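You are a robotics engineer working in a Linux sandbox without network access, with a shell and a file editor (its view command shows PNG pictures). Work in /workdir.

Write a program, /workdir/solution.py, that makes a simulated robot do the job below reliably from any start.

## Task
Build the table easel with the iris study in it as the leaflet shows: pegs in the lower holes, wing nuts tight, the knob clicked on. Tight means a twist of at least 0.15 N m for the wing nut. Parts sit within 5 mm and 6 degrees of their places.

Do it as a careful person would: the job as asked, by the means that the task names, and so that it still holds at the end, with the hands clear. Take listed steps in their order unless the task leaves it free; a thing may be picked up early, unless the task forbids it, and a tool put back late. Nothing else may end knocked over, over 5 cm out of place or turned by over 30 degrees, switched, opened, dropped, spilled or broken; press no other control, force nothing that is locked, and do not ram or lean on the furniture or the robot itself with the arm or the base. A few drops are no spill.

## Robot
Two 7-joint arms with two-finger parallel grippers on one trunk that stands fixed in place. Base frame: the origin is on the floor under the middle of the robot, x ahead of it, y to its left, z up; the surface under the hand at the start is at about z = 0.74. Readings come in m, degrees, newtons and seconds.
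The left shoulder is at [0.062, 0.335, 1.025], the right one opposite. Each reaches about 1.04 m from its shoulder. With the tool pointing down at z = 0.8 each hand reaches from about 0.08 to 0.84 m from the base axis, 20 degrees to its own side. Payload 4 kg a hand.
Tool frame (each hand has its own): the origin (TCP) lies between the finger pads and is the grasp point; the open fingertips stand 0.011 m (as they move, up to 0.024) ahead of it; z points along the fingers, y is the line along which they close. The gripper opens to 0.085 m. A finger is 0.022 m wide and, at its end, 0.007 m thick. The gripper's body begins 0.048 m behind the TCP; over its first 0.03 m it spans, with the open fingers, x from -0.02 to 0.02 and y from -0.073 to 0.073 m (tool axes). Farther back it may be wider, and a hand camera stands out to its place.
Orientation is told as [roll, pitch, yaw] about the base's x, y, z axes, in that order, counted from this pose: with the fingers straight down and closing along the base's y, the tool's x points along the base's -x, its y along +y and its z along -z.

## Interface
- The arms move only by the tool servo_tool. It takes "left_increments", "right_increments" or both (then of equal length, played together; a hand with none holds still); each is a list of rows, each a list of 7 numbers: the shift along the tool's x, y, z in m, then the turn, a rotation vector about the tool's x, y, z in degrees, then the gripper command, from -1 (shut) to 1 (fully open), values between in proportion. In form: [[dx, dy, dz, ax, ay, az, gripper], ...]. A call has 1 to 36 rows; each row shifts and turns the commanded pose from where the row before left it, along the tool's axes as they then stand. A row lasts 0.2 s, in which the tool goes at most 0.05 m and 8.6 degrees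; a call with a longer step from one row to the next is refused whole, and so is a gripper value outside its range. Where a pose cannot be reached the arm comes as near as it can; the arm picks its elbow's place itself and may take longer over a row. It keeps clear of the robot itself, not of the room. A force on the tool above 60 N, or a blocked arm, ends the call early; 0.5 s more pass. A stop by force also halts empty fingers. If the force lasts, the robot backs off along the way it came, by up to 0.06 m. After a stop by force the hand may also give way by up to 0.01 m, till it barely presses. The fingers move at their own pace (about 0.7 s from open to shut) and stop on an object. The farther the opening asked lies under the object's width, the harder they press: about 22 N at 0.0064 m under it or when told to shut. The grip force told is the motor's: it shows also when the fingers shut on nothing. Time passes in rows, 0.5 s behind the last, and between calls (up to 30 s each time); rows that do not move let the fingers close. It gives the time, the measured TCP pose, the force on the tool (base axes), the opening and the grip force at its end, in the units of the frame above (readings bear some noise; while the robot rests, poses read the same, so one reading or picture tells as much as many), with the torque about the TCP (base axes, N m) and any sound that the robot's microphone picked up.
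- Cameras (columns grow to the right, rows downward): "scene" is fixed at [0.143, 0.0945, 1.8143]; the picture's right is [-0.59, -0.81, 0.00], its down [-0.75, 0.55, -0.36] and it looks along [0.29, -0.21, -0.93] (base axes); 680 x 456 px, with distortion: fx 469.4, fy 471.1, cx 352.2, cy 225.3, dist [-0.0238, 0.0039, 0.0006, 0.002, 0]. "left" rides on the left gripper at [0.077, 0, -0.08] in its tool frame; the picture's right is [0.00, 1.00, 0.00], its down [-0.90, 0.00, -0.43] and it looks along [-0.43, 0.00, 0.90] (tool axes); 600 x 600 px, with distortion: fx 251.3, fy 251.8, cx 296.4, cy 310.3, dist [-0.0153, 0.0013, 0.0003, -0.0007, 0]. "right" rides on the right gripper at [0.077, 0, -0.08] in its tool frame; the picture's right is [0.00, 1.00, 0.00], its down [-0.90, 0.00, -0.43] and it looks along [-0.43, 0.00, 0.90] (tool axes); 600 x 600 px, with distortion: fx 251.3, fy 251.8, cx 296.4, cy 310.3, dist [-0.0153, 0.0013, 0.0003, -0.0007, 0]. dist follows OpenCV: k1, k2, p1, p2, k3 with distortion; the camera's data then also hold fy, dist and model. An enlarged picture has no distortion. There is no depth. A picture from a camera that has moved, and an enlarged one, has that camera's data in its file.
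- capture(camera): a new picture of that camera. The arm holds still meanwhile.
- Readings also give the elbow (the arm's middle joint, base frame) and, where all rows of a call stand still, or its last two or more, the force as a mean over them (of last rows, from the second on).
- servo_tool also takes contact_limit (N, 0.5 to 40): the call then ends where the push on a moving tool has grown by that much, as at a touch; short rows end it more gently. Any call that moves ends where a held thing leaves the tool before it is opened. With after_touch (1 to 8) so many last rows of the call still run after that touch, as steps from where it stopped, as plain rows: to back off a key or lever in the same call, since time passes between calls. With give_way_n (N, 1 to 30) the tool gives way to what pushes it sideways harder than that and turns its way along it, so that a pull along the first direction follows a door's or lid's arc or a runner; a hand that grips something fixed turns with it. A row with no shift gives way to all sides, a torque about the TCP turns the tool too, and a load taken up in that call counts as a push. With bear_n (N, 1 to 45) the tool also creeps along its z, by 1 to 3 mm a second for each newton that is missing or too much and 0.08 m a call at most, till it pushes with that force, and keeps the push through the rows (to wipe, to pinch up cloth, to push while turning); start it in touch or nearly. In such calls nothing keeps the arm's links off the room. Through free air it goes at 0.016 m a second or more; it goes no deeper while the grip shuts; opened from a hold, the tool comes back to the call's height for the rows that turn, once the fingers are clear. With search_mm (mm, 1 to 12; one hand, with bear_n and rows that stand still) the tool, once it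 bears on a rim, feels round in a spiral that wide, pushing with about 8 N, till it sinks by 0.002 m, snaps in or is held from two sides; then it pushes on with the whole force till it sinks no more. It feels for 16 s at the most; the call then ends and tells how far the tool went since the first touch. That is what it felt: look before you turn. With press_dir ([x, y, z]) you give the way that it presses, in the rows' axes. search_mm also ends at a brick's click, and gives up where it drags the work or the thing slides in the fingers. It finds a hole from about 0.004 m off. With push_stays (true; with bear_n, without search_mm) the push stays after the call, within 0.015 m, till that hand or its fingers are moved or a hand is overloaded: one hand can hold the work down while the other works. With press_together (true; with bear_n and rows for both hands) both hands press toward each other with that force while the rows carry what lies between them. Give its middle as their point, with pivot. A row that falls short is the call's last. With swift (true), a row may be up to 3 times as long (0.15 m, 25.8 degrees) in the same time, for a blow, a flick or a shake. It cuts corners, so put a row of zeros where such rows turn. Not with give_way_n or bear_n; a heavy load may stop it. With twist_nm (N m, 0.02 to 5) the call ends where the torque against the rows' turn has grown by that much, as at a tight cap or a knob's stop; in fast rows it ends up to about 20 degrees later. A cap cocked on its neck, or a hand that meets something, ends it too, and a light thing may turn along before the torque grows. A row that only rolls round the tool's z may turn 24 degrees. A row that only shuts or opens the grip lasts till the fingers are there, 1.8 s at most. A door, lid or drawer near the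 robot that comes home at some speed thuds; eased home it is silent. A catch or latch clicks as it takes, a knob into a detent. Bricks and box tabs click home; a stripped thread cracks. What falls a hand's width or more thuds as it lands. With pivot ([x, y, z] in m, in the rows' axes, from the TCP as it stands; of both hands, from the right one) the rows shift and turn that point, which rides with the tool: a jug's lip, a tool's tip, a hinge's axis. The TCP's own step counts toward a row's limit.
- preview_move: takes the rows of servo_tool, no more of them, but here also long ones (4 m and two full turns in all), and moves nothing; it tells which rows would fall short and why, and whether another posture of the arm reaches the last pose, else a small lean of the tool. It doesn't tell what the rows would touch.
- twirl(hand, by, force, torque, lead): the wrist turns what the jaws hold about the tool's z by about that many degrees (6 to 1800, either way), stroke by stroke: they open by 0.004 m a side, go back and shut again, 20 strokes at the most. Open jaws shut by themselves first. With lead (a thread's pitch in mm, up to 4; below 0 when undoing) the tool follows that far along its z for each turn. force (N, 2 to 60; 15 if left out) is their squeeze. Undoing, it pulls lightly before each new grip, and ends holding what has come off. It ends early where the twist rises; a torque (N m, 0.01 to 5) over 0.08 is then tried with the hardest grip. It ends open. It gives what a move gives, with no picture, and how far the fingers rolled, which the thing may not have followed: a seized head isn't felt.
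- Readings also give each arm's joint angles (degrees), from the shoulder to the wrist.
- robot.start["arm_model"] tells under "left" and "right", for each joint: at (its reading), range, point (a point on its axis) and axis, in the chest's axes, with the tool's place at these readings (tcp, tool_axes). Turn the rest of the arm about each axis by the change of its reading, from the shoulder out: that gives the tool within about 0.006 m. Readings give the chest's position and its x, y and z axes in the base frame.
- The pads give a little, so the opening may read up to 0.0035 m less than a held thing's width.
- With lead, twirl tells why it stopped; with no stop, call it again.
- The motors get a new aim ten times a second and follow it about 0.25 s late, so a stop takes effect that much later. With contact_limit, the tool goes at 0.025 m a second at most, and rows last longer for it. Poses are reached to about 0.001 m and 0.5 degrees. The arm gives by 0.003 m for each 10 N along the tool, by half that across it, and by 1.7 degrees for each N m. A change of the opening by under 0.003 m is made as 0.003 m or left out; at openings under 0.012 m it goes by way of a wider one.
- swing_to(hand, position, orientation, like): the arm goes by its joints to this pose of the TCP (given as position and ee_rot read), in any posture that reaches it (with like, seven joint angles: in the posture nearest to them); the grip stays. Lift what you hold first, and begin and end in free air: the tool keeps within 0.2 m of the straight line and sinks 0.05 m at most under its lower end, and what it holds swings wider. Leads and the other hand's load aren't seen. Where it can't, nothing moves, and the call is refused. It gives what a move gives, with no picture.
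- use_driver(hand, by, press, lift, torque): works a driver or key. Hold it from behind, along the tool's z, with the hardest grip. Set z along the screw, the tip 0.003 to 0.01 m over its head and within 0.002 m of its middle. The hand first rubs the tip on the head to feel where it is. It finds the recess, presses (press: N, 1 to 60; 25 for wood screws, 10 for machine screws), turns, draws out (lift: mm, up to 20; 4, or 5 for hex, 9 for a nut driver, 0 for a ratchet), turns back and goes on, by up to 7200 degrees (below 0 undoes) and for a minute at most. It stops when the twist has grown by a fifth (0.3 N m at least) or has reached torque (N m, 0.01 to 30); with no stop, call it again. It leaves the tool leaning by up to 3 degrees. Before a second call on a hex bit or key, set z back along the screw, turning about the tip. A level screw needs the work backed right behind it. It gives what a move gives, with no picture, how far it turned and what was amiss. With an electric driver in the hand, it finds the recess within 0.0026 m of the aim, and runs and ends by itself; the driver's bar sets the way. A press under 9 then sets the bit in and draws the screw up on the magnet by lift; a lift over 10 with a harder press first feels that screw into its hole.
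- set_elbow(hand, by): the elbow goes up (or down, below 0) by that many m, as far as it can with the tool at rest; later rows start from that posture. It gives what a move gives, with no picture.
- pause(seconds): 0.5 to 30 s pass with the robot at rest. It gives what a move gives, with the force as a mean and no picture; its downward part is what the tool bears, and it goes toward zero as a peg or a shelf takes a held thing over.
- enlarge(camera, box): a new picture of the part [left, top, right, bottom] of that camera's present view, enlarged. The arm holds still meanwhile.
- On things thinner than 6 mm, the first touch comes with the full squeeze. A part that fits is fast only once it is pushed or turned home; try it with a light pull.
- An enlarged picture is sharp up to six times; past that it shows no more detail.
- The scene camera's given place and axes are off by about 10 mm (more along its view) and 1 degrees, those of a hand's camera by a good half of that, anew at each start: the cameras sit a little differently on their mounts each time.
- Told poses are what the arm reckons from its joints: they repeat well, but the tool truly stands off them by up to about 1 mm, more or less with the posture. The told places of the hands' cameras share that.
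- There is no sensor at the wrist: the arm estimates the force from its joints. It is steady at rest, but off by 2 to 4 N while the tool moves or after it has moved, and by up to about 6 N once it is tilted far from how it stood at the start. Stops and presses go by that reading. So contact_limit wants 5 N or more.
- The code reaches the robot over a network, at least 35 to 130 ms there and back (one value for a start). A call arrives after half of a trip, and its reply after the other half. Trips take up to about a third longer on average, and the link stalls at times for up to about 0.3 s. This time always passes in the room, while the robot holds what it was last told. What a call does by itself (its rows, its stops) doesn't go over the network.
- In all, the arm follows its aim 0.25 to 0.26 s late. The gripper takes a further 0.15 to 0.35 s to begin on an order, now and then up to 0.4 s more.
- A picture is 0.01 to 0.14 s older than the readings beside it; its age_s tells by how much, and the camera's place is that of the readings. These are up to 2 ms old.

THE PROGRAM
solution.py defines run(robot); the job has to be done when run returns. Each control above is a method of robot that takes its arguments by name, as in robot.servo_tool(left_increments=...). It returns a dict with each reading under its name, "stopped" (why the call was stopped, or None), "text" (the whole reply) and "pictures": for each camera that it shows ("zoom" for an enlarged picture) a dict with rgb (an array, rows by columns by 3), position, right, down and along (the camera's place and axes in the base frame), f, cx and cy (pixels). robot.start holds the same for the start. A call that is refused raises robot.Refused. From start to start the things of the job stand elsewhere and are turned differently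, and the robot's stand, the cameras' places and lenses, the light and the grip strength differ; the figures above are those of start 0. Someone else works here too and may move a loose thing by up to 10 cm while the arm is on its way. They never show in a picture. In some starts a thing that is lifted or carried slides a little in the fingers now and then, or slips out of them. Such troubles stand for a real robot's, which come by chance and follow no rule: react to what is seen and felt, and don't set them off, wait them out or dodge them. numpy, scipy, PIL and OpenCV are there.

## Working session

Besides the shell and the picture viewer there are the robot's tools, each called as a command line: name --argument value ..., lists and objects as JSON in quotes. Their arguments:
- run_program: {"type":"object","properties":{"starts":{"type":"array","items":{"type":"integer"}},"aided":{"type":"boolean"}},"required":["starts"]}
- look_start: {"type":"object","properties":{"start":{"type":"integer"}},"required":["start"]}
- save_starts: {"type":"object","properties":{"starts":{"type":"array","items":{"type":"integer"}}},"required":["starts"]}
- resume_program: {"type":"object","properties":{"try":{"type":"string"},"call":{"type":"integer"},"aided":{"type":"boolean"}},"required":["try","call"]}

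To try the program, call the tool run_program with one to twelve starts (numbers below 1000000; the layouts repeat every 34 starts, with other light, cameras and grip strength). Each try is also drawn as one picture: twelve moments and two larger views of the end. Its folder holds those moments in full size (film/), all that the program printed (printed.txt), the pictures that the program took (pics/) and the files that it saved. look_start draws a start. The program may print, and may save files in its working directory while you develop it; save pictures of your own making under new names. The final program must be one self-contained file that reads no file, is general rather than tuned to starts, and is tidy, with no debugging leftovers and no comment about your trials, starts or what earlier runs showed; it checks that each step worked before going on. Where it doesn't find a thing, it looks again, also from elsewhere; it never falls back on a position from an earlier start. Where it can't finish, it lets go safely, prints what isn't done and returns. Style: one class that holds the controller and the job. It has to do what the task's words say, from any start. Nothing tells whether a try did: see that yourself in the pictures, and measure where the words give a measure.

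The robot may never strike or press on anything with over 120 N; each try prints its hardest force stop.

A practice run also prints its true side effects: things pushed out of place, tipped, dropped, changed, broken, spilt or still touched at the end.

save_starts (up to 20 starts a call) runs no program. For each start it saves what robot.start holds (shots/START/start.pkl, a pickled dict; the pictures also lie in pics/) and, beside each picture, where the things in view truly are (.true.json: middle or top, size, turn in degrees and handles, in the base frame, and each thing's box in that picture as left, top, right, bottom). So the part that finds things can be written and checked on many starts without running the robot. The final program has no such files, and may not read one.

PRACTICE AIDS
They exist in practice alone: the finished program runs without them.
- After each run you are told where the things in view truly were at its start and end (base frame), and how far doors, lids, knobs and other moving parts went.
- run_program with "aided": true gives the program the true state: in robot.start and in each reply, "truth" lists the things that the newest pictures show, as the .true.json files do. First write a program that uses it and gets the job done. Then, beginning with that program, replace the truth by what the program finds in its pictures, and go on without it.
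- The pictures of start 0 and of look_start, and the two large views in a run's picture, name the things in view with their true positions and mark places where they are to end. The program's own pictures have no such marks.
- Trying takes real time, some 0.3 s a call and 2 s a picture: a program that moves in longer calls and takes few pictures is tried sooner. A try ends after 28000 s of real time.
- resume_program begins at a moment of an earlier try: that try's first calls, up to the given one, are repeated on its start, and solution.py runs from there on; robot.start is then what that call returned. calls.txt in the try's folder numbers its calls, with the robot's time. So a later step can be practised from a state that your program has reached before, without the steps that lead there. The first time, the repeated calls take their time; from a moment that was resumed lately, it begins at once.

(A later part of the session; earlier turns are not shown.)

```bash
cd /workdir; cat src/s_handle.py | sed -n 340,690p
```

```text
            self.peek(move)
        self.run_through(hand, straight(hand.aim, self.before_seat(move, step.leads[0]), 0.01))

    def off_entries(self, move):
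        """How far the held part is from its seat, at each of the places where it enters."""
        entries = apply(self.target(move.step), [point for _, point in move.step.mates])
        return entries - apply(self.before_seat(move, (0, 0, 0)) @ inverse(self.tool(move.hand)), entries)

    def off_seat(self, move):
        """How far the held part is from its seat, where it has the longest way to go."""
        return max(self.off_entries(move), key=self.across(move.step)[1].dot)

    def drive(self, move, offset):
        """Pushes the held part gently along its way, so far off its middle; returns where it caught, if it did.

        A peg that catches shoves the light easel along unfelt. So it goes in by stages, with a look after each.
        """
        hand, peg, out = move.hand, move.step.name == 'peg', self.across(move.step)[1]
        for stage in (0.012, 0.006, -0.0005) if peg else (-0.002,):
            self.push(hand, moved(self.before_seat(move, (0, 0, 0)), offset + stage * out))
            off = self.off_seat(move)
            if off @ out < max(stage, 0) + move.step.slack:
                self.measure(move, 0.7, 0.006 * peg)
                if self.off_seat(move) @ out < max(stage, 0) + move.step.slack + 0.001 * (not peg):
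                    continue
                off += out * ((self.off_seat(move) - off) @ out)
            back = np.linalg.norm(move.step.leads[0]) - self.off_seat(move) @ out if peg else 0.005
            self.run_through(hand, straight(hand.aim, moved(hand.aim, back * out), 0.005))
            self.measure(move, 0.7, -0.006 * peg)
            return off
        return None

    def first_belief(self, move):
        """For each of the OFFSETS, how likely it is that the seat lies so far off where it was measured."""
        eye = (move.hand.aim @ move.hand.camera)[:3, 3]
        sight = self.across(move.step)[0] @ unit(apply(self.site, move.step.mates[0][1]) - eye)
        doubt = 0.00087 ** 2 * (np.eye(2) + 2 * np.outer(sight, sight))
        return (1 + (OFFSETS @ np.linalg.inv(doubt) * OFFSETS).sum(2)) ** -2.5

    @staticmethod
    def best_offset(belief):
        chance = ndimage.gaussian_filter(ndimage.uniform_filter(belief, 11), 2.5)
        return OFFSETS.reshape(-1, 2)[chance.argmax()]

    @staticmethod
    def would_fit(place):
        """For each of the OFFSETS of the seat and both directions, whether a part at this place would fit in."""
        return 1 / (1 + np.exp((np.abs(OFFSETS - place) - 0.0005) / 0.0001))

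    def slanted(self, move, end, offset, heights):
        """The tool's pose with the ledge's two holes so high over the uprights' tops, and that of one end at an offset."""
        step = move.step
        holes = [apply(self.parts[number].pose @ inverse(LEAFLET[number].seat), point) + height * MM * UP
                 for (number, point), height in zip(step.mates, heights)]
        holes[end] += offset
        along = unit(holes[1] - holes[0])
        side = unit(np.cross(UP, along))
        ledge = frame(np.column_stack([along, side, np.cross(along, side)]), holes[end] - along * step.mates[end][1][0])
        return ledge @ inverse(move.hand.hold)

    def thread(self, move):
        """Brings the ledge over the uprights one end after the other, for they may stand too far apart or too close."""
        hand, step, sides = move.hand, move.step, self.across(move.step)[0]
        beliefs, end = [self.first_belief(move) for _ in step.mates], 0
        hand.escape = [self.before_seat(move, lead) for lead in step.leads]
        for _ in range(16):
            offset = self.best_offset(beliefs[end])
            ready, goal = (self.slanted(move, end, offset @ sides, heights) for heights in LEDGE_SLANTS[end:end + 2])
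            stirs = (0, 1, 0, 1, 0) if end else (5, 2, -1, 5, 2, -1, 3)
            self.run_through(hand, [moved(ready, more * MM * UP) for more in stirs])
            self.push(hand, goal)
            place = offset + sides @ (self.tool(hand) - goal)[:3, 3]
            self.measure(move, 0.7)
            over = self.off_entries(move)[:, 2] > step.mates[0][1][2] - step.seat[2, 3] - 0.002
            if not over.any():
                self.push(hand, self.slanted(move, 0, np.zeros(3), (-18, -18)))
                return
            if over.argmax() == end:
                beliefs[end] *= (1 - 0.8 * self.would_fit(place).prod(2)) * (1 - 0.35 * self.would_fit(offset).prod(2))
                self.run_through(hand, [self.slanted(move, end, offset @ sides, LEDGE_SLANTS[end])] * 2)
            end = over.argmax()
        raise Trouble('the ledge does not go over the uprights')

    def lined_up(self, move, mouth, height):
        """The tool's pose with the mast's end so high over a slot's mouth, and the mast in line with the rail's slot."""
        rail = self.parts[RAIL].pose
        up = unit(rail[:3, 3] - mouth) if mouth[2] < rail[2, 3] else UP
        side = unit(np.cross(up, rail[:3, 0]))
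        mast = frame(np.column_stack([np.cross(side, up), side, up]), mouth + height * up)
        return mast @ move.turn @ inverse(move.hand.hold)

    def sink(self, move):
        """Lowers the mast through the slots of the rail, the ledge and the sole, one after the other."""
        hand, sides = move.hand, self.across(move.step)[0]
        hand.escape = [self.before_seat(move, lead) for lead in move.step.leads]
        for number, depth in ((RAIL, 0.008), (LEDGE, 0.008), (0, 0.021)):
            part, belief = self.parts[number], self.first_belief(move)

            def mouth(offset=(0, 0)):
                return apply(part.pose, (0, 0, part.sort.form.bounds[2, 1])) + offset @ sides

            if number != RAIL:
                self.push(hand, self.lined_up(move, mouth(), 0.008))
            self.measure(move, 0.7)
            for _ in range(10):
                offset = self.best_offset(belief)
                self.run_through(hand, [self.lined_up(move, mouth(offset), height * MM) for height in (8, 8, 5, 3)])
                self.push(hand, self.lined_up(move, mouth(offset), -depth))
                place = move.part.pose[:3, 3] - mouth()
                self.measure(move, 0.7)
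                if move.part.pose[2, 3] < mouth()[2] - depth + 0.004:
                    break
                belief *= (1 - 0.8 * self.would_fit(sides @ place).prod(2)) * (1 - 0.35 * self.would_fit(offset).prod(2))
                self.run_through(hand, [moved(hand.aim, 0.005 * UP)])
                self.measure(move, 0.7)
            else:
                raise Trouble(f'the mast does not go through the {part.name}')

    def insert(self, move):
        """Brings the held part into its seat; where it catches, tries the likeliest place beside."""
        hand, step = move.hand, move.step
        sides, out = self.across(step)
        belief = self.first_belief(move)
        self.measure(move)
        if step.name == 'ledge':
            self.thread(move)
        for attempt in range(5 if step.name == 'peg' else 9):
            offset = self.best_offset(belief)
            aim = moved(self.before_seat(move, (0, 0, 0)), offset @ sides + out * (self.off_seat(move) @ out))
            hand.escape = [self.before_seat(move, lead) for lead in step.leads]
            for stirs in [(5, 5, 2, -1), (5, 5, 2, -1), (3, 3)][bool(attempt):] if step.name != 'ledge' else ():
                self.run_through(hand, [moved(aim, out * more * MM) for more in stirs])
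            caught = self.drive(move, offset @ sides)
            if caught is None:
                return
            for fits, weight in ((self.would_fit(sides @ caught), 0.8), (self.would_fit(offset), 0.35)):
                if step.name != 'foot':
                    belief *= 1 - weight * fits.prod(2)
                elif caught @ out > NOTCH_CATCH:
                    belief *= 1 - weight * fits[..., 0]
                else:
                    belief *= 1 - weight * (1 - fits[..., 0] * (1 - fits[..., 1]))
        raise Trouble(f'the {move.part.name} does not go into its seat')

    def enter(self, part):
        """Counts a part as built in."""
        number = self.number(part)
        self.parts[number], self.parts[self.done] = self.parts[self.done], part
        seat = self.site @ LEAFLET[self.done].seat
        if part.name != 'nut':
            part.pose = min(part.pose @ part.sort.alike, key=lambda pose: apart(pose, seat)[1])
        if part.name not in ('nut', 'peg'):
            part.pose = moved(part.pose, (seat[2, 3] - part.pose[2, 3]) * UP)
        self.done += 1
        if self.done in PEG_CHECKS:
            for peg in self.parts[PEGS]:
                peg.fast = False

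    def strike_off(self, part):
        """Takes the part that was last built in for lost."""
        self.lose(part)
        self.done -= 1

    def seat(self, move):
        hand, part = move.hand, move.part
        self.approach(move)
        (self.sink if part.name == 'mast' else self.insert)(move)
        self.let_go(hand, move.exit)
        self.enter(part)
        view = self.picture(hand, apply(part.pose, corners(part.sort.form.bounds + (-0.03, 0.03))))
        if not self.is_seated([view, *self.side_views(move)]):
            raise Trouble(f'the {part.name} is not seen in its seat')

    def is_seated(self, views):
        """Measures the easel in the views; tells whether nothing speaks against its last part being in its seat."""
        part, step = self.built()[-1], LEAFLET[self.done - 1]
        for least in (0.4, 0.65):
            result = self.adjust(views, self.easel_groups(), 0.003)
            count, share = result.seen[id(part)]
            if share > least if count >= 12 else least < 0.5:
                self.accept(result)
                if np.linalg.norm((part.pose - self.site @ step.seat)[:2, 3]) < 0.005:
                    return True
            if part.name != 'nut':
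                part.pose = self.site @ step.seat
        return False

    # ------------------------------------------------------------ making fast

    def see_from_above(self, hand, part):
        """Measures the easel and a part on its top; returns the part's height in the easel."""
        view = self.picture(hand, apply(part.pose, corners(block(70, 70, (-20, 30)))))
        self.find_easel(view, part.pose[:3, 3])
        for heights, angles in (((0,), (-30, -15, 15, 30)), ((-3, 0, 3), range(0, 180, 15))):
            starts = [shift(z=z * MM) @ turn('z', angle) for z in heights for angle in (angles if part.name == 'nut' else (0,))]
            share = self.refit([view], [part], part.pose, (0.7, 0.7, 1.5, 0, 0, 8), starts, 0.002).share
            if share > 0.45:
                break
        if share < 0.33:
            self.strike_off(part)
            raise Trouble(f'the {part.name} is not seen in its seat')
        return (inverse(self.site) @ part.pose)[2, 3]

    def tighten(self, nut):
        """Turns a wing nut down with the pads as paddles, half a turn a stroke, till the twist is well over what is asked."""
        def spot():
            return np.array([*nut.pose[:2, 3], self.site[2, 3] + PADDLE_HEIGHT])

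        def centred():
            """The pose straight over the nut, with the tool's heading as it is."""
            return shift(*spot()) @ turn('z', heading(-hand.aim[:3, 0])) @ frame(FINGERS_DOWN) @ shift(0, 0, -fingertip(0.01))

        wings = heading(nut.pose[:3, 0])
        stand = self.from_above(spot(), (wings, wings + 180), self.obstacles(nut), CLEAR_OF_WINGS, (-140, 45))
        if stand is None:
            raise Trouble('the nut is out of reach from above')
        hand = stand.hand
        self.bring(hand, moved(stand.pose, 0.025 * UP), stand.joints)
        self.set_jaws(hand, CLEAR_OF_WINGS)
        self.see_from_above(hand, nut)
        hand.escape = [hand.aim]
        self.run_through(hand, [moved(centred(), 0.018 * UP)])
        if self.push(hand, centred()) > 0.003:
            raise Trouble('the fingers met something beside the nut')
        self.set_jaws(hand, PADDLE_OPENING)
        strokes, wary, squeeze, turned = 0, 0, 0.0, max(90 + self.joints(hand)[6] * hand.arm.signs[6], 0)
        for _ in range(120):
            if turned > (230 if wary else 170):
                strokes, turned = strokes + 1, turned - 180
                nut.pose = (shift(*nut.pose[:2, 3], max(nut.pose[2, 3] - 0.0005, self.site[2, 3] + TIGHT_HEIGHT))
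                            @ turn('z', heading(hand.aim[:3, 0]) + 32))
                back = [(0, CLEAR_OF_WINGS)] + [(-22.5, CLEAR_OF_WINGS)] * 8
                if strokes % 4 == 1:
                    self.twist(hand, back)
                    self.see_from_above(hand, nut)
                    self.run_through(hand, [moved(centred(), 0.003 * UP), centred()])
                    back = []
                self.twist(hand, back + [(0, PADDLE_OPENING)])
            if self.reading(hand, 'opening') > 0.028:
                turned += self.twist(hand, [(0, CLEAR_OF_WINGS)] + [(23, CLEAR_OF_WINGS)] * 3 + [(0, PADDLE_OPENING)])[0]
                continue
            if wary:
                angle, stopped = self.twist(hand, [(5, PADDLE_OPENING), (0, PADDLE_OPENING)])
            else:
                rows = int((180 - turned) / 20.5) + 1
                angle, stopped = self.twist(hand, [((180 - turned) / rows, PADDLE_OPENING)] * rows, twist_nm=0.25)
            squeeze, turned = self.reading(hand, 'gripper_force'), turned + angle
            if squeeze > TIGHT_SQUEEZE or strokes > 20:
                break
            if stopped:
                self.follow(hand, [centred()])
            wary = 4 if stopped or squeeze > 1.6 else max(wary - 1, 0)
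        nut.pose = shift(*nut.pose[:2, 3], self.site[2, 3] + TIGHT_HEIGHT) @ turn('z', heading(hand.aim[:3, 0]) + 38)
        self.set_jaws(hand, CLEAR_OF_WINGS)
        self.run_through(hand, straight(hand.aim, moved(hand.aim, 0.03 * UP), 0.01))
        hand.escape = []
        if self.see_from_above(hand, nut) > TIGHT_HEIGHT + 0.002 or squeeze <= TIGHT_SQUEEZE:
            raise Trouble('the nut is not tight yet')
        nut.fast = True

    def peg_pusher(self, number, dip, around):
        """The best hand, opening, posture and way (in the easel's frame) for one fingertip to reach a peg's end."""
        end = apply(LEAFLET[number].seat, (0, -0.0035, 0.02))
        turns = np.array([turn('z', 90 + yaw) @ turn('y', 90 + pitch) @ turn('z', roll) for yaw, pitch, roll
                          in itertools.product(range(-75, 76, 15), range(5, 46, 10), range(0, 360, 30))])
        near = np.concatenate([placed(KINDS[step.name].form.body, step.seat @ shift(z=-0.002 * (step.name == 'ledge')))[0]
                               for step in LEAFLET if step is not LEAFLET[number]])
        best = Record(cost=np.inf)
        for opening in (0.0, 0.036, 0.06, WIDE_OPEN):
            boxes, tools = hand_boxes(opening), turns.copy()
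            pad = corners(boxes[0]) @ tools[:, :3, :3].swapaxes(1, 2)
            foremost = pad[..., 1:2] > pad[..., 1:2].max(1, keepdims=True) - 0.0005
            tools[:, :3, 3] = end - (pad * foremost).sum(1) / foremost.sum(1)
            ways = np.array([shift(*offset) @ tools for offset in np.array([(0, -55, 10), (0, -15, -dip), PEG_PAST]) * MM])
            gap = np.full(len(tools), 0.005)
            for k in (2, 1, 0):
                gap = np.min([gap, clearance(placed(boxes, ways[k]), near, 0.005), lowest(placed(boxes, ways[k])) - 0.005,
                              clearance(placed(boxes, self.site @ ways[k]), around) - 0.005], 0)
                ways, gap = ways[:, gap > 0.001], gap[gap > 0.001]
            for hand in self.hands if len(gap) else ():
                first, last = (postures(hand.arm, self.site @ ways[k]) for k in (0, -1))
                cost = np.max([strain(hand.arm, q) + 99 * ~(np.abs(q - first).max(2) < 45) for q in (first, last)], 0)
                cost += np.abs(np.nan_to_num(first) - self.joints(hand)).max(2) / 200 + (0.006 / gap)[:, None]
                for i, k in zip(*np.unravel_index(np.argsort(cost, None)[:40], cost.shape)):
                    links = link_boxes(hand.arm, np.nan_to_num([first[i, k], last[i, k]]))[:, 1:]
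                    if (cost[i, k] < min(best.cost, 50) and clearance(links, around).min() > 0.02
                            and lowest(links).min() > self.height + 0.02):
                        best = Record(cost=cost[i, k], hand=hand, opening=opening, way=ways[:, i], joints=first[i, k])
        return best if np.isfinite(best.cost) else None

    def push_home(self, peg):
        """Pushes a peg back that has crept out under the ledge; once it is home, the easel gives way."""
        others = np.concatenate([*self.fixtures.values()] + [hull_at(part.sort, part.pose) for part in self.loose()])
        stand = first_of(self.peg_pusher(self.number(peg), dip, others) for dip in PEG_DIPS)
        if stand is None:
            print('A peg is out of reach under the ledge and is left as it was put in.')
            peg.fast = True
            return
        hand, seat = stand.hand, LEAFLET[self.number(peg)].seat
        hand.opening = stand.opening
        self.bring(hand, self.site @ stand.way[0], stand.joints)
        around = apply(self.site @ shift(*seat[:3, 3]), corners(block(120, 100, 120)))
        self.find_easel(self.picture(hand, around), self.site[:3, 3])
        way = self.site @ stand.way
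        hand.escape = [way[1], way[0]]
        self.run_through(hand, straight(hand.aim, way[0], 0.01) + straight(way[0], way[1], 0.01))
        self.go(hand, way[2], 0.003, contact_limit=2 * TOUCH)
        pushed = self.tool(hand)
        self.run_through(hand, straight(hand.aim, way[1], 0.005) + straight(way[1], way[0], 0.02))
        hand.escape = []
        self.find_easel(self.picture(hand, around), apply(self.site, (-0.6 * seat[0, 3], 0, 0)))
        short = (stand.way[2] - inverse(self.site) @ pushed)[1, 3] - PEG_PAST[1] * MM
        if short > 0.002:
            for each in self.parts[PEGS]:
                each.fast = False
            raise Trouble('the peg is not home')
        peg.fast = True

    def click_on(self, knob):
        """Presses the knob down with the shut fingertips till it clicks."""
        def spot():
            return apply(knob.pose, (0, 0, knob.sort.form.bounds[2, 1]))

        stand = self.from_above(spot(), range(0, 360, 15), self.obstacles(knob), 0.0)
        if stand is None:
            raise Trouble('the knob is out of reach from above')
        hand, planned = stand.hand, spot()
        self.bring(hand, moved(stand.pose, 0.025 * UP), stand.joints)
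        self.see_from_above(hand, knob)
        self.set_jaws(hand, 0.0)
        pose, hand.escape = moved(stand.pose, spot() - planned), [hand.aim]
        self.run_through(hand, [moved(pose, height * UP) for height in (0.02, 0.012, 0.005)])
        self.push(hand, moved(pose, -0.002 * UP))
        for _ in range(14):
            if self.clicked or self.reading(hand, 'force')[2] > 32:
                break
            self.run_through(hand, [moved(hand.aim, -0.0015 * UP)] * 3)
        pressed = self.reading(hand, 'force')[2] > 32
        self.run_through(hand, straight(hand.aim, hand.escape[0], 0.01))
        hand.escape = []
        self.set_jaws(hand, CLEAR_OF_WINGS)
        self.see_from_above(hand, knob)
        if not self.clicked and not pressed:
            raise Trouble('the knob has not clicked')
        knob.fast = True
```

```bash
cd /workdir; grep -n "knob" runs/056_start103/printed.txt | cut -c1-220 | tail -60
```

```text
16:[33 #19]   detect left 0.75 [('knob', [0.293, -0.017, 0.748])] cpu 1.32
22:[66 #22]   verify scene 0.3 foot 0.90, foot 0.84, (upright 0.00), upright 0.95, peg 0.69, peg 0.91, (trough 0.00), ledge 0.96, rail 0.99, (nut 0.00), nut 0.71, (mast 0.00), (study 0.00), clamp 0.86, (knob 0.00) cpu 0.
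32:[98 #35]   verify scene 0.3 foot 0.91, foot 0.83, upright 0.63, upright 0.96, peg 0.70, peg 0.77, trough 0.80, ledge 0.95, rail 0.99, nut 0.74, (nut 0.00), mast 0.84, study 0.86, (clamp 0.00), (knob 0.00) cpu 0.32
33:[107 #41]   verify left 0.2 (foot 0.93), (upright 0.93), peg 0.77, (trough 0.75), nut 0.43, (mast 0.00), knob 0.82 cpu 0.42 moved [1.  0.9 0.4 0.8 0.  0.  1.7]
41:[122 #51]   verify scene 0.3 (foot 0.95), (foot 0.00), upright 0.78, upright 0.93, (peg 0.00), (peg 0.00), trough 0.89, ledge 0.95, rail 1.00, nut 0.80, nut 0.76, mast 0.90, study 0.86, clamp 0.82, (knob 1.00) cpu 0.6
57:[169 #75]   verify scene 0.3 foot 0.93, foot 0.92, upright 0.75, upright 0.93, (peg 0.00), (peg 0.12), trough 0.88, ledge 0.95, rail 1.00, nut 0.86, (nut 0.00), mast 0.90, study 0.85, (clamp 0.00), (knob 0.00) cpu 0.3
58:[178 #81]   verify right 0.2 upright 0.95, trough 0.77, nut 0.85, mast 0.80, (clamp 0.60), knob 1.00 cpu 0.24 moved [0.8 1.4 0.9 0.5 0.  2.8]
93:[253 #127]   verify scene 0.3 (foot 1.00), (foot 1.00), upright 0.75, upright 0.94, peg 0.71, trough 0.88, ledge 0.95, rail 0.99, (nut 0.00), nut 0.68, mast 0.87, (study 0.00), (clamp 1.00), (knob 1.00) cpu 0.86
107:[284 #151]   verify scene 0.3 (foot 0.00), upright 0.81, upright 0.94, peg 0.73, trough 0.89, ledge 0.95, rail 0.99, nut 0.79, nut 0.74, mast 0.90, study 0.85, clamp 0.90, (knob 1.00) cpu 0.46
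161:[354 #211]   verify scene 0.3 upright 0.73, upright 0.97, peg 0.88, trough 0.82, ledge 0.96, rail 0.99, nut 0.81, nut 0.82, (mast 1.00), study 0.85, clamp 0.90, (knob 1.00) cpu 0.37
174:[389 #234]   verify scene 0.3 (upright 0.00), peg 0.64, trough 0.90, (ledge 0.88), rail 0.93, nut 0.80, nut 0.68, mast 0.90, study 0.87, clamp 0.87, (knob 0.86) cpu 0.5
197:[439 #268]   verify scene 0.3 (peg 0.00), trough 0.87, ledge 0.95, rail 1.00, nut 0.84, (nut 0.00), mast 0.87, study 0.86, (clamp 0.91), (knob 0.00) cpu 0.26
243:[537 #328]   LOSE knob advance
249:[547 #334]   detect left 0.72 [('ledge', [0.882, -0.348, 0.748]), ('rail', [0.756, -0.434, 0.746]), ('nut', [0.621, 0.009, 0.746]), ('nut', [0.356, -0.067, 0.746]), ('mast', [0.471, 0.109, 0.752]), ('study', [0.713, 
267:[598 #359]   verify scene 0.3 (peg 0.00), trough 0.90, ledge 0.94, rail 1.00, nut 0.77, nut 0.76, mast 0.93, study 0.88, clamp 0.89, knob 0.89 cpu 0.21
286:[630 #385]   verify scene 0.3 trough 0.79, ledge 0.95, rail 1.00, nut 0.77, nut 0.86, mast 0.93, study 0.87, clamp 0.92, knob 0.90 cpu 0.21
302:[670 #413]   verify scene 0.3 ledge 0.89, rail 0.93, nut 0.80, nut 0.73, mast 0.96, study 0.87, clamp 0.82, knob 0.90 cpu 0.19
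325:[728 #455]   verify scene 0.3 (rail 0.94), nut 0.74, nut 0.64, mast 0.95, study 0.87, clamp 0.89, knob 0.91 cpu 0.36
332:[747 #466]   verify scene 0.3 (rail 0.00), nut 0.85, nut 0.82, mast 0.96, study 0.83, clamp 0.88, knob 0.85 cpu 0.3
349:[799 #485]   verify scene 0.3 (rail 1.00), nut 0.80, nut 0.76, mast 0.97, study 0.88, clamp 0.91, knob 0.74 cpu 0.34
366:[839 #512]   verify scene 0.3 nut 0.89, (nut 0.00), (mast 0.00), study 0.87, clamp 0.86, (knob 0.00) cpu 0.26
367:[849 #519]   verify left 0.2 mast 0.77, clamp 0.86, (knob 0.45) cpu 0.13 moved [1.2 0.4 0. ]
378:[872 #531]   verify scene 0.3 nut 0.92, (nut 0.00), mast 0.87, study 0.88, clamp 0.93, (knob 0.00) cpu 0.18
448:[1064 #619]   verify scene 0.3 (nut 0.00), (mast 0.00), (study 0.85), (clamp 0.71), (knob 0.00) cpu 0.42
456:[1094 #637]   verify scene 0.3 (nut 0.00), (mast 0.00), study 0.88, (clamp 0.00), knob 0.65 cpu 0.27
528:[1298 #729]   verify scene 0.3 mast 0.94, study 0.88, clamp 0.92, knob 0.68 cpu 0.16
549:[1364 #777]   verify scene 0.3 study 0.86, clamp 0.93, knob 0.75 cpu 0.14
562:[1412 #808]   verify scene 0.3 (clamp 0.00), (knob 0.00) cpu 0.09
574:[1442 #829] PLAN 15 knob right stage 4.34 w 22 (0.302,-0.020,0.767) tilt 15 dir 159 camup -0.3 | (0.400,-0.032,0.766) tilt 57 dir 90 camup 0.8 cpu 0.88
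579:[1454 #834]   look knob mark 0.77 True share 0.73 scores [20, 21, 28, 23, 20] up [ 0.  0. -1.] moved [-4.25 -1.09] 2.71 true 
580:[1454 #835]   verify scene 0.3 (knob 0.00) cpu 0.04
582:[1476 #846]   look knob mark 0.61 True share 0.57 scores [12, -12, 15, 13, 12] up [0. 1. 0.] moved [-1.65 -0.33] 0.9 true 
583:[1476 #846] PLAN 15 knob left seat 1.91 w 22 (0.399,-0.011,0.764) tilt 60 dir -91 camup 0.9 | (0.577,-0.149,1.014) tilt 30 dir -64 camup -0.5 cpu 0.24
590:[1499 #854]   look knob mark 0.61 True share 0.75 scores [19, 14, 22, 4, 19] up [ 0.  1. -0.] moved [0.98 0.25] 0.34 true 
591:[1499 #855]   verify scene 0.3 (knob 0.83) cpu 0.06
598:[1527 #871]   drive knob offset [0. 0.] is [ 0.3  -0.11] aim-tool [-0.23  0.1 ] true 
604:[1533 #877]   drive knob offset [-0.6  0.1] is [-0.4   0.54] aim-tool [-0.09 -0.39] true 
610:[1539 #883]   drive knob offset [0.7 0.1] is [0.51 0.22] aim-tool [ 0.09 -0.11] true 
616:[1545 #889]   drive knob offset [-0.7 -0.1] is [-0.41 -0.11] aim-tool [-0.32 -0.02] true 
622:[1551 #895]   drive knob offset [0.7 0. ] is [ 1.07 -0.11] aim-tool [-0.18  0.17] true 
628:[1558 #901]   drive knob offset [0.5 0.1] is [0.79 0.62] aim-tool [-0.16 -0.34] true 
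634:[1564 #907]   drive knob offset [-0.5 -0.5] is [-0.21 -0.33] aim-tool [-0.23 -0.13] true 
640:[1570 #913]   drive knob offset [-1.2 -0.3] is [-1.11 -1.13] aim-tool [-0.14  0.58] true 
646:[1576 #919]   drive knob offset [ 0.7 -0.6] is [ 0.8  -0.31] aim-tool [ 0.03 -0.23] true 
652:With 15 parts in place: the knob does not go into its seat.
654:[1590 #926]   LOSE knob feel_load
656:With 15 parts in place: the knob slipped out of the fingers.
697:With 15 parts in place: the knob is not to be found.
734:With 15 parts in place: the knob is not to be found.
773:With 15 parts in place: the knob is not to be found.
774:Not done: knob.
```

```bash
cd /workdir; cat src/t_job.py; sed -n 1,119p src/m_class.py
```

```text
    # ------------------------------------------------------------ the job

    def advance(self):
        """Does the next thing that brings the easel on."""
        part = next((part for part in self.built()[::-1] if not part.fast), None)
        if part:
            self.unsure = part
            {'nut': self.tighten, 'knob': self.click_on, 'peg': self.push_home}[part.name](part)
            self.unsure = None
            return
        name = LEAFLET[self.done].name
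        if any(part.last is not None for part in self.missing()) or all(part.name != name for part in self.loose()):
            self.search()
        if all(part.name != name for part in self.loose()):
            self.spent[self.done] += PATIENCE // 4
            self.unsure = self.done and next(part for part in self.missing() if part.name == name)
            for part in self.loose():
                self.lose(part)
            raise Trouble(f'the {name} is not to be found')
        if self.site is None:
            self.choose_site()
            return
        move = self.plan()
        if move.tool is None:
            self.shove(move)
            return
        (self.hand_over if move.giving else self.pick)(move)
        if move.step and self.done:
            self.clicked, self.unsure = False, move.part
            self.seat(move)
            self.unsure = None
        else:
            self.lay(move.hand, move.goal, move.tool, move.place, move.lean)
            if move.step:
                self.enter(move.part)
                self.site = move.part.pose
        move.part.shunned = []

    def back_off(self):
        """Draws the hands out of where they are, and lays what they hold back where it came from."""
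        for hand in sorted(self.hands, key=lambda hand: hand.load is not None):
            way, hand.escape = hand.escape, []
            if way and hand.load is None and self.reading(hand, 'gripper_force') > 1:
                self.set_jaws(hand, self.reading(hand, 'opening') + FINGER_ROOM)
            if not all(self.push(hand, pose) < 0.012 for pose in way) and hand.load is not None:
                part = hand.load
                self.let_go(hand, -LIFT * hand.aim[:3, 2])
                self.lose(part)
            if hand.load is not None:
                self.lay(hand, hand.origin.pose, hand.origin.grasp, hand.origin.joints)

    def set_down(self, hand):
        """Lowers what a hand still holds till it touches, and lets go of it there."""
        if hand.load is not None:
            self.push(hand, moved(hand.aim, (self.height - hand.aim[2, 3]) * UP))
            self.let_go(hand, LIFT * UP)

    def relocate(self, views):
        """Finds the easel in the views, wherever near its site it has been shoved; tells how well it shows."""
        spots = plane_grid(self.site[:3, 3], 0.12, 0.003).reshape(-1, 3)
        yaws, starts = heading(self.site[:3, 0]) + np.arange(-36, 37, 1.5), []
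        for view, (part, step) in itertools.product(views, zip(self.built()[:3], LEAFLET)):
            stuff = foreground(view, part.sort.tone, (), self.height)
            places = best_places(view, stuff, outline_of(part.sort, step.seat), spots, yaws, 2)
            starts += [inverse(self.site) @ place for place, _ in places]
        self.level()
        return self.refit(views, self.built(), self.site, (4, 4, 1, 0, 0, 3), starts, 0.006).share

    def review(self):
        """Looks at the easel from two sides, to tell whether its last part has left it or the next has fallen in."""
        height = max(self.centre(part)[2] for part in self.built())
        views = self.look_around(self.hands, np.array([*self.site[:2, 3], (height + self.height) / 2]), 0.3, [(20, 40)] * 2)
        last, doubted, self.unsure = self.built()[-1], self.unsure, None
        for peg in self.parts[PEGS] if self.done > RAIL else ():
            peg.fast = False
        if not views:
            return
        checked = last.fast and (last is doubted or not last.sort.small and self.number(doubted) >= self.done)
        if self.relocate(views) < 0.5 and self.done == 1:
            self.strike_off(last)
            self.site = None
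            return
        if self.done > 1 and checked and not self.is_seated(views):
            self.strike_off(last)
            doubted = last
        if self.done < len(LEAFLET) and doubted.pose is None and doubted.name == LEAFLET[self.done].name:
            self.look_in_seat(doubted, views)

    def look_in_seat(self, part, views):
        """Looks for a missing part in its seat, where it counts as built in, and then askew near it."""
        step, nut = LEAFLET[self.done], part.name == 'nut'
        part.pose = seat = self.target(step) @ step.seat
        result = self.refit(views, [part], seat, PLAY[step.name], [turn('z', a) for a in range(15, 180, 15) if nut], 0.003)
        if (result.count > 20 and result.share > (0.3 if nut and part.last is None else 0.65)
                and np.linalg.norm((part.pose - seat)[:2, 3]) < 0.005):
            part.last = None
            self.enter(part)
        elif part.sort.small:
            part.pose = None
        else:
            part.pose = seat
            self.find_propped(part, views)

    def is_finished(self):
        return self.done == len(LEAFLET) and all(part.fast for part in self.parts)

    def build(self):
        """Builds the easel; after a trouble it backs off, looks again and goes on, as long as its patience lasts."""
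        tasks = [self.survey]
        while (tasks or not self.is_finished()) and max(self.spent) < PATIENCE:
            task = tasks.pop(0) if tasks else self.advance
            self.spent[self.done] += 1
            try:
                task()
            except Exception as trouble:
                print(f'With {self.done} parts in place: {trouble}.')
                tasks = [self.back_off] + [self.survey] * ('unseen' in self.fixtures) + [self.review] * bool(self.unsure)

    def finish(self):
        """Lets go of everything, clears the hands away and tells what is not done."""
        for hand, task in itertools.product(self.hands, (lambda _: self.back_off(), self.set_down, self.park)):
            try:
                task(hand)
            except Exception as trouble:
                print(f'While clearing away: {trouble}.')
        undone = [part.name for number, part in enumerate(self.parts) if number >= self.done or not part.fast]
        print('Not done: ' + ', '.join(undone) + '.' if undone else 'The easel is built.')


def run(robot):
    builder = EaselBuilder(robot)
    builder.build()
    builder.finish()


# ---------------------------------------------------------------- the job

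class Trouble(Exception):
    """A step went amiss and has to be thought out anew."""


def first_of(things):
    return next(filter(None, things), None)


def is_by_wings(move):
    return move.part.name == 'nut' and move.width > 0.02


def slant_cost(tools, unlike=()):
    """What it costs to look with the tool in each of these poses; it has to be turned well away from those unlike."""
    alike = [any(apart(tool, pose)[1] < 80 for pose in unlike) for tool in tools]
    return np.where(alike, np.inf, np.degrees(np.arccos(np.clip(-tools[:, 2, 2], -1, 1))) / 25)


WIDE_OPEN = 0.085
LIFT = 0.07
LOW_LIFT = 0.022
FLOOR_ROOM = 0.0007
GRAZE = 0.0025
TOUCH = 6.0
PATIENCE = 45
OUT_OF_REACH = 'its way is out of reach'
HANDY = np.array([0.47, -0.05])
CAMERA = frame(Rotation.from_matrix([[0, -0.902, -0.431], [1, 0, 0], [0, -0.431, 0.902]]).as_matrix(), (0.077, 0, -0.08))
CAMERA_PLAY = (2, 2, 2, 0.3, 0.3, 0.3)
EASEL_ROOM = np.array([block(214, 54, (0, 28)), block(180, (-88, 78), (0, 52))])
RACK = block(72, 52, (-6, 13))
RACK_FLOOR = 0.006
CHEST = block((-150, 155), 920, (780, 905))
POLE = block(80, 80, (905, 1900))

# The places beside its measured middle where a seat may truly lie.
OFFSETS = plane_grid(np.zeros(3), 0.00301, 0.0001)[..., :2]

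# How high, in mm, the ledge's two holes are over the uprights' tops: at first, with one end in, and with both.
LEDGE_SLANTS = ((3, 10), (-5, 3), (-9, -4.5))

# A foot that catches above this height is off along the sole; one that catches below it, across the sole.
NOTCH_CATCH = 0.0142

# The pads turn a wing nut as paddles, one on each wing; their squeeze times 0.055 m is the twist.
PADDLE_OPENING = 0.017
CLEAR_OF_WINGS = 0.044
PADDLE_HEIGHT = 0.2045
TIGHT_SQUEEZE = 4.8
TIGHT_HEIGHT = 0.202
KNOB_TOP = 0.273

# A fingertip that pushes a peg home rises from a dip, to lift the peg's head, to a point past its end; all in mm.
PEG_DIPS = (8, 6, 4.5, 2.5)
PEG_PAST = (0, 2, 2)


class EaselBuilder:
    """Drives the robot and builds the easel.

    parts lists the parts in the order of the leaflet; the first so many that are done stand in
    the easel, whose frame is the site. A part that has to be looked for has no pose.
    """

    def __init__(self, robot):
        self.robot, self.reply = robot, robot.start
        chest = np.array(robot.start['chest position'])
        self.hands = [Record(name=name, arm=make_arm(robot.start['arm_model'][name], chest), opening=WIDE_OPEN,
                             load=None, hold=None, width=0.0, origin=None, escape=[], mount=np.eye(4), doubt=1.0,
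                             pictures=0) for name in ('left', 'right')]
        for hand in self.hands:
            hand.aim = self.tool(hand)
            hand.lens = make_view(robot.start['pictures'][hand.name], hand.name)
            hand.camera = inverse(hand.aim) @ hand.lens.told
        self.scene = make_view(robot.start['pictures']['scene'], 'scene')
        self.scene_mount = np.eye(4)
        self.height = 0.74
        self.middle = on_plane(self.scene, self.scene.centre, self.height)
        head = block(140, 140, 140) + self.scene.told[:3, 3, None]
        self.fixtures = {'robot': placed(np.array([CHEST, POLE, head]), np.eye(4))[0]}
        self.table = self.site = self.reserved = self.cover = None
        self.parts = [Record(name=step.name, sort=KINDS[step.name], pose=None, last=self.middle, shunned=[],
                             hemmed=(None, False), room=np.zeros((0, 5, 3)), layings=0, shoves=0, rolled=False,
                             fast=step.name not in ('nut', 'knob')) for step in LEAFLET]
        self.done, self.mirages, self.ghosts = 0, [], []
        self.clicked, self.unsure, self.spent = False, None, [0] * (len(LEAFLET) + 1)
        self.random = np.random.default_rng(1)

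    def built(self):
        return self.parts[:self.done]

    def loose(self):
        return [part for part in self.parts[self.done:] if part.pose is not None]

    def missing(self):
        return [part for part in self.parts if part.pose is None]

    def number(self, part):
        return next(i for i, each in enumerate(self.parts) if each is part)

    @staticmethod
    def centre(part):
        return apply(part.pose, part.sort.form.middle)

    def lose(self, part):
        """Takes a part for missing; till the next search is over, the arms keep out of where it stood on the table."""
        if part.pose is not None:
            hull = hull_at(part.sort, part.pose)
            self.ghosts += [hull] * bool(lowest(hull[None])[0] < self.height + 0.01)
            part.last, part.pose, part.layings = self.centre(part), None, 0

    def disbelieve(self, part):
        """Takes a part for lost; whatever looks like it in the same place counts for less from now on."""
        self.mirages.append((part.name, self.centre(part)))
        self.lose(part)
```

```bash
cd /workdir; sed -n 583,660p runs/056_start103/printed.txt | cut -c1-220
```

```text
[1476 #846] PLAN 15 knob left seat 1.91 w 22 (0.399,-0.011,0.764) tilt 60 dir -91 camup 0.9 | (0.577,-0.149,1.014) tilt 30 dir -64 camup -0.5 cpu 0.24
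[1482 #848]     swing 1 right [ 32.  12.  36. 113. 107. -83. -57.] -> [ -3.  12.   7. 108.  83. -40. -14.] off [ 0. -0. -0. -0.  0.  0. -0.] 
[1484 #849]     swing 1 right [ -2.  12.   7. 108.  84. -40. -14.] -> [-37.  13. -22. 102.  60.   2.  29.] off [ 2. -0.  2.  0.  4. -1. -4.] 
[1487 #850]     swing 1 right [-35.  12. -20. 102.  64.   2.  25.] -> [-70.  13. -50.  96.  38.  45.  70.] off [ 2. -1.  3.  0. -1. -1.  1.] 
[1490 #851]     swing 1 right [-68.  12. -47.  96.  37.  44.  71.] -> [-105.   13.  -80.   90.   13.   88.  115.] off [-0. -1.  1.  0. -1. -0.  1.] 
[1494 #852]     swing 2 left [-24.   2.  -9.  92.   0.  86. 130.] -> [-13.  27. -14. 108.  42.  21.  62.] off [ 1. -0.  1. -0. -1. -0.  1.] 
[1499 #853]     swing 2 left [-13.  27. -14. 108.  42.  21.  63.] -> [ -3.  52. -20. 124.  85. -44.  -5.] off [-1.  0. -1. -0.  1.  1. -1.] 
[1499 #854]   look knob mark 0.61 True share 0.75 scores [19, 14, 22, 4, 19] up [ 0.  1. -0.] moved [0.98 0.25] 0.34 true 
[1499 #855]   verify scene 0.3 (knob 0.83) cpu 0.06
[1517 #861]     swing 3 left [ -7.  31. -25. 123. 100. -46. -35.] -> [ 46.  37.  21.  52. 150. -69.  37.] off [ 0.  0.  1. -0. -0. -0. -0.] load
[1518 #863]   hold True 54 0.85 slid [ 0.23  0.47 -1.7 ] [ 0.03 -5.59 -0.03] true 
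[1518 #863]   easel 329 0.65 [ 0.54  1.59 -0.39  4.72]
[1521 #866]   meas approach off [ 0.67 -0.71 15.94] [-0.1  -0.11 -0.12] part [55.    0.75] mates [72.    0.72] F [ 2.1 -0.4  0.9]
[1521 #866]   insight [ 14.67 139.72]
[1522 #868]   meas insert off [ 0.49 -0.07 15.51] [-0.09 -0.08 -0.08] part [55.    0.73] mates [70.    0.66] F [1.4 0.3 0.6]
[1527 #871]   drive knob offset [0. 0.] is [ 0.3  -0.11] aim-tool [-0.23  0.1 ] true 
[1528 #872]     call servo_tool ['push', 'push'] F [ 3.1  0.5 -1.3] stopped in row 4 (left hand): the force on the tool changed by as much [] []
[1529 #873]     call servo_tool ['push', 'push'] F [ 1.4 -1.3 -0.3] stopped in row 3 (left hand): the force on the tool changed by as much [] []
[1529 #873]   push drive left 13.87 F [ 1.4 -1.3 -0.3]
[1530 #875]   meas drive off [ 0.06 -0.99 16.8 ] [ 0.08  0.28 -0.16] part [54.    0.74] mates [71.    0.59] F [ 1.7 -0.7 -2. ]
[1530 #875]   caught [ 0.08 -0.17] 11.87
[1533 #877]   drive knob offset [-0.6  0.1] is [-0.4   0.54] aim-tool [-0.09 -0.39] true 
[1534 #878]     call servo_tool ['push', 'push'] F [ 0.7 -0.8  0.3] stopped in row 4 (left hand): the force on the tool changed by as much [] []
[1535 #879]     call servo_tool ['push', 'push'] F [ 0.2 -0.6 -0.3] stopped in row 3 (left hand): the force on the tool changed by as much [] []
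[1535 #879]   push drive left 13.92 F [ 0.2 -0.6 -0.3]
[1536 #881]   meas drive off [-0.17 -0.68 16.75] [-0.09  0.19 -0.24] part [54.   0.8] mates [70.    0.77] F [ 0.6 -1.5 -2.2]
[1536 #881]   caught [-0.56  0.96] 11.91
[1539 #883]   drive knob offset [0.7 0.1] is [0.51 0.22] aim-tool [ 0.09 -0.11] true 
[1540 #884]     call servo_tool ['push', 'push'] F [ 2.4 -2.1  0.4] stopped in row 4 (left hand): the force on the tool changed by as much [] []
[1542 #885]     call servo_tool ['push', 'push'] F [ 1.4 -0.8 -0.1] stopped in row 3 (left hand): the force on the tool changed by as much [] []
[1542 #885]   push drive left 13.96 F [ 1.4 -0.8 -0.1]
[1542 #887]   meas drive off [ 1.33 -0.02 16.32] [ 0.03 -0.28  0.03] part [52.    0.77] mates [71.    0.76] F [ 1.2  0.2 -2.5]
[1542 #887]   caught [1.05 1.15] 11.99
[1545 #889]   drive knob offset [-0.7 -0.1] is [-0.41 -0.11] aim-tool [-0.32 -0.02] true 
[1546 #890]     call servo_tool ['push', 'push'] F [-0.2 -0.8  0.7] stopped in row 4 (left hand): the force on the tool changed by as much [] []
[1548 #891]     call servo_tool ['push', 'push'] F [ 0.9 -0.3  0.4] stopped in row 3 (left hand): the force on the tool changed by as much [] []
[1548 #891]   push drive left 13.93 F [ 0.9 -0.3  0.4]
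[1548 #893]   meas drive off [-0.37 -0.58 17.13] [-0.09  0.24  0.08] part [53.    0.75] mates [73.   0.7] F [ 1.2  0.7 -1.3]
[1548 #893]   caught [-0.66  0.29] 12.01
[1551 #895]   drive knob offset [0.7 0. ] is [ 1.07 -0.11] aim-tool [-0.18  0.17] true 
[1553 #896]     call servo_tool ['push', 'push'] F [ 1.7 -0.3 -0.5] stopped in row 4 (left hand): the force on the tool changed by as much [] []
[1554 #897]     call servo_tool ['push', 'push'] F [ 1.8 -0.5  0.9] stopped in row 3 (left hand): the force on the tool changed by as much [] []
[1554 #897]   push drive left 13.71 F [ 1.8 -0.5  0.9]
[1555 #899]   meas drive off [ 1.22 -1.22 16.99] [ 0.02 -0.02  0.02] part [52.    0.79] mates [72.    0.65] F [ 1.6 -0.3 -1.7]
[1555 #899]   caught [ 1.67 -0.01] 11.76
[1558 #901]   drive knob offset [0.5 0.1] is [0.79 0.62] aim-tool [-0.16 -0.34] true 
[1559 #902]     call servo_tool ['push', 'push'] F [ 0.9 -1.4 -2.3] stopped in row 5 (left hand): the force on the tool changed by as much [] []
[1560 #903]     call servo_tool ['push', 'push'] F [ 0.7 -0.9 -1.2] stopped in row 3 (left hand): the force on the tool changed by as much [] []
[1560 #903]   push drive left 14.17 F [ 0.7 -0.9 -1.2]
[1561 #905]   meas drive off [ 0.85 -0.01 16.49] [-0.3  -0.24 -0.21] part [52.    0.79] mates [71.    0.69] F [ 1.5  0.5 -3.6]
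[1561 #905]   caught [0.72 0.78] 12.19
[1564 #907]   drive knob offset [-0.5 -0.5] is [-0.21 -0.33] aim-tool [-0.23 -0.13] true 
[1565 #908]     call servo_tool ['push', 'push'] F [ 1.5 -0.5  0.1] stopped in row 5 (left hand): the force on the tool changed by as much [] []
[1566 #909]     call servo_tool ['push', 'push'] F [ 2.2 -1.3 -0.7] stopped in row 3 (left hand): the force on the tool changed by as much [] []
[1566 #909]   push drive left 14.19 F [ 2.2 -1.3 -0.7]
[1567 #911]   meas drive off [-0.13 -1.51 16.93] [-0.3  -0.05 -0.15] part [56.    0.71] mates [72.    0.69] F [ 1.8 -1.4 -1.4]
[1567 #911]   caught [ 0.13 -0.09] 12.17
[1570 #913]   drive knob offset [-1.2 -0.3] is [-1.11 -1.13] aim-tool [-0.14  0.58] true 
[1571 #914]     call servo_tool ['push', 'push'] F [ 2.6 -0.5 -0.4] stopped in row 4 (left hand): the force on the tool changed by as much [] []
[1572 #915]     call servo_tool ['push', 'push'] F [2.9 0.  0.3] stopped in row 3 (left hand): the force on the tool changed by as much [] []
[1572 #915]   push drive left 14.32 F [2.9 0.  0.3]
[1573 #917]   meas drive off [-0.33 -0.82 16.98] [ 0.13  0.14 -0.25] part [56.    0.71] mates [73.    0.66] F [ 2.6 -1.1 -1.7]
[1573 #917]   caught [-0.18  0.5 ] 12.27
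[1576 #919]   drive knob offset [ 0.7 -0.6] is [ 0.8  -0.31] aim-tool [ 0.03 -0.23] true 
[1578 #920]     call servo_tool ['push', 'push'] F [ 1.5 -0.9  0.2] stopped in row 4 (left hand): the force on the tool changed by as much [] []
[1579 #921]     call servo_tool ['push', 'push'] F [ 1.5 -2.2  0.4] stopped in row 3 (left hand): the force on the tool changed by as much [] []
[1579 #921]   push drive left 14.09 F [ 1.5 -2.2  0.4]
[1579 #923]   meas drive off [ 0.36 -1.48 16.75] [ 0.01 -0.03  0.22] part [52.    0.75] mates [72.    0.65] F [ 2.3 -0.8 -1.9]
[1579 #923]   caught [ 1.41 -0.08] 12.06
With 15 parts in place: the knob does not go into its seat.
[1590 #926]     call swing_to ['travel', 'swing', 'swing'] F [ 3.  -0.9  0.3] stopped (left hand): the held thing left the tool; the commanded pose  ['heard: thud'] []
[1590 #926]   LOSE knob feel_load
[1590 #926]     swing 3 left [ 49.  42.  26.  53. 148. -68.  38.] -> [ -6.  20. -23. 117. 109. -54. -54.] off [ 17.   9.  13. -30.  25. -17. -17.] 
With 15 parts in place: the knob slipped out of the fingers.
[1590 #926] REVIEW
[1592 #927]     call servo_tool ['bring', 'travel', 'run_through'] F [0.9 0.4 0.8] None ['heard: thud'] []
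[1598 #931]     swing 1 left [  31.   43.   10.   35.  155.  -94. -118.] -> [ 39.  31.   6.  31. 140. -69. -64.] off [ 0. -0.  1. -0. -0. -0. -0.] 
[1602 #932]     swing 1 left [ 39.  31.   7.  31. 140. -69. -65.] -> [ 47.  19.   1.  28. 126. -43. -11.] off [ 0.  0.  1. -0. -1. -0.  0.] 
```

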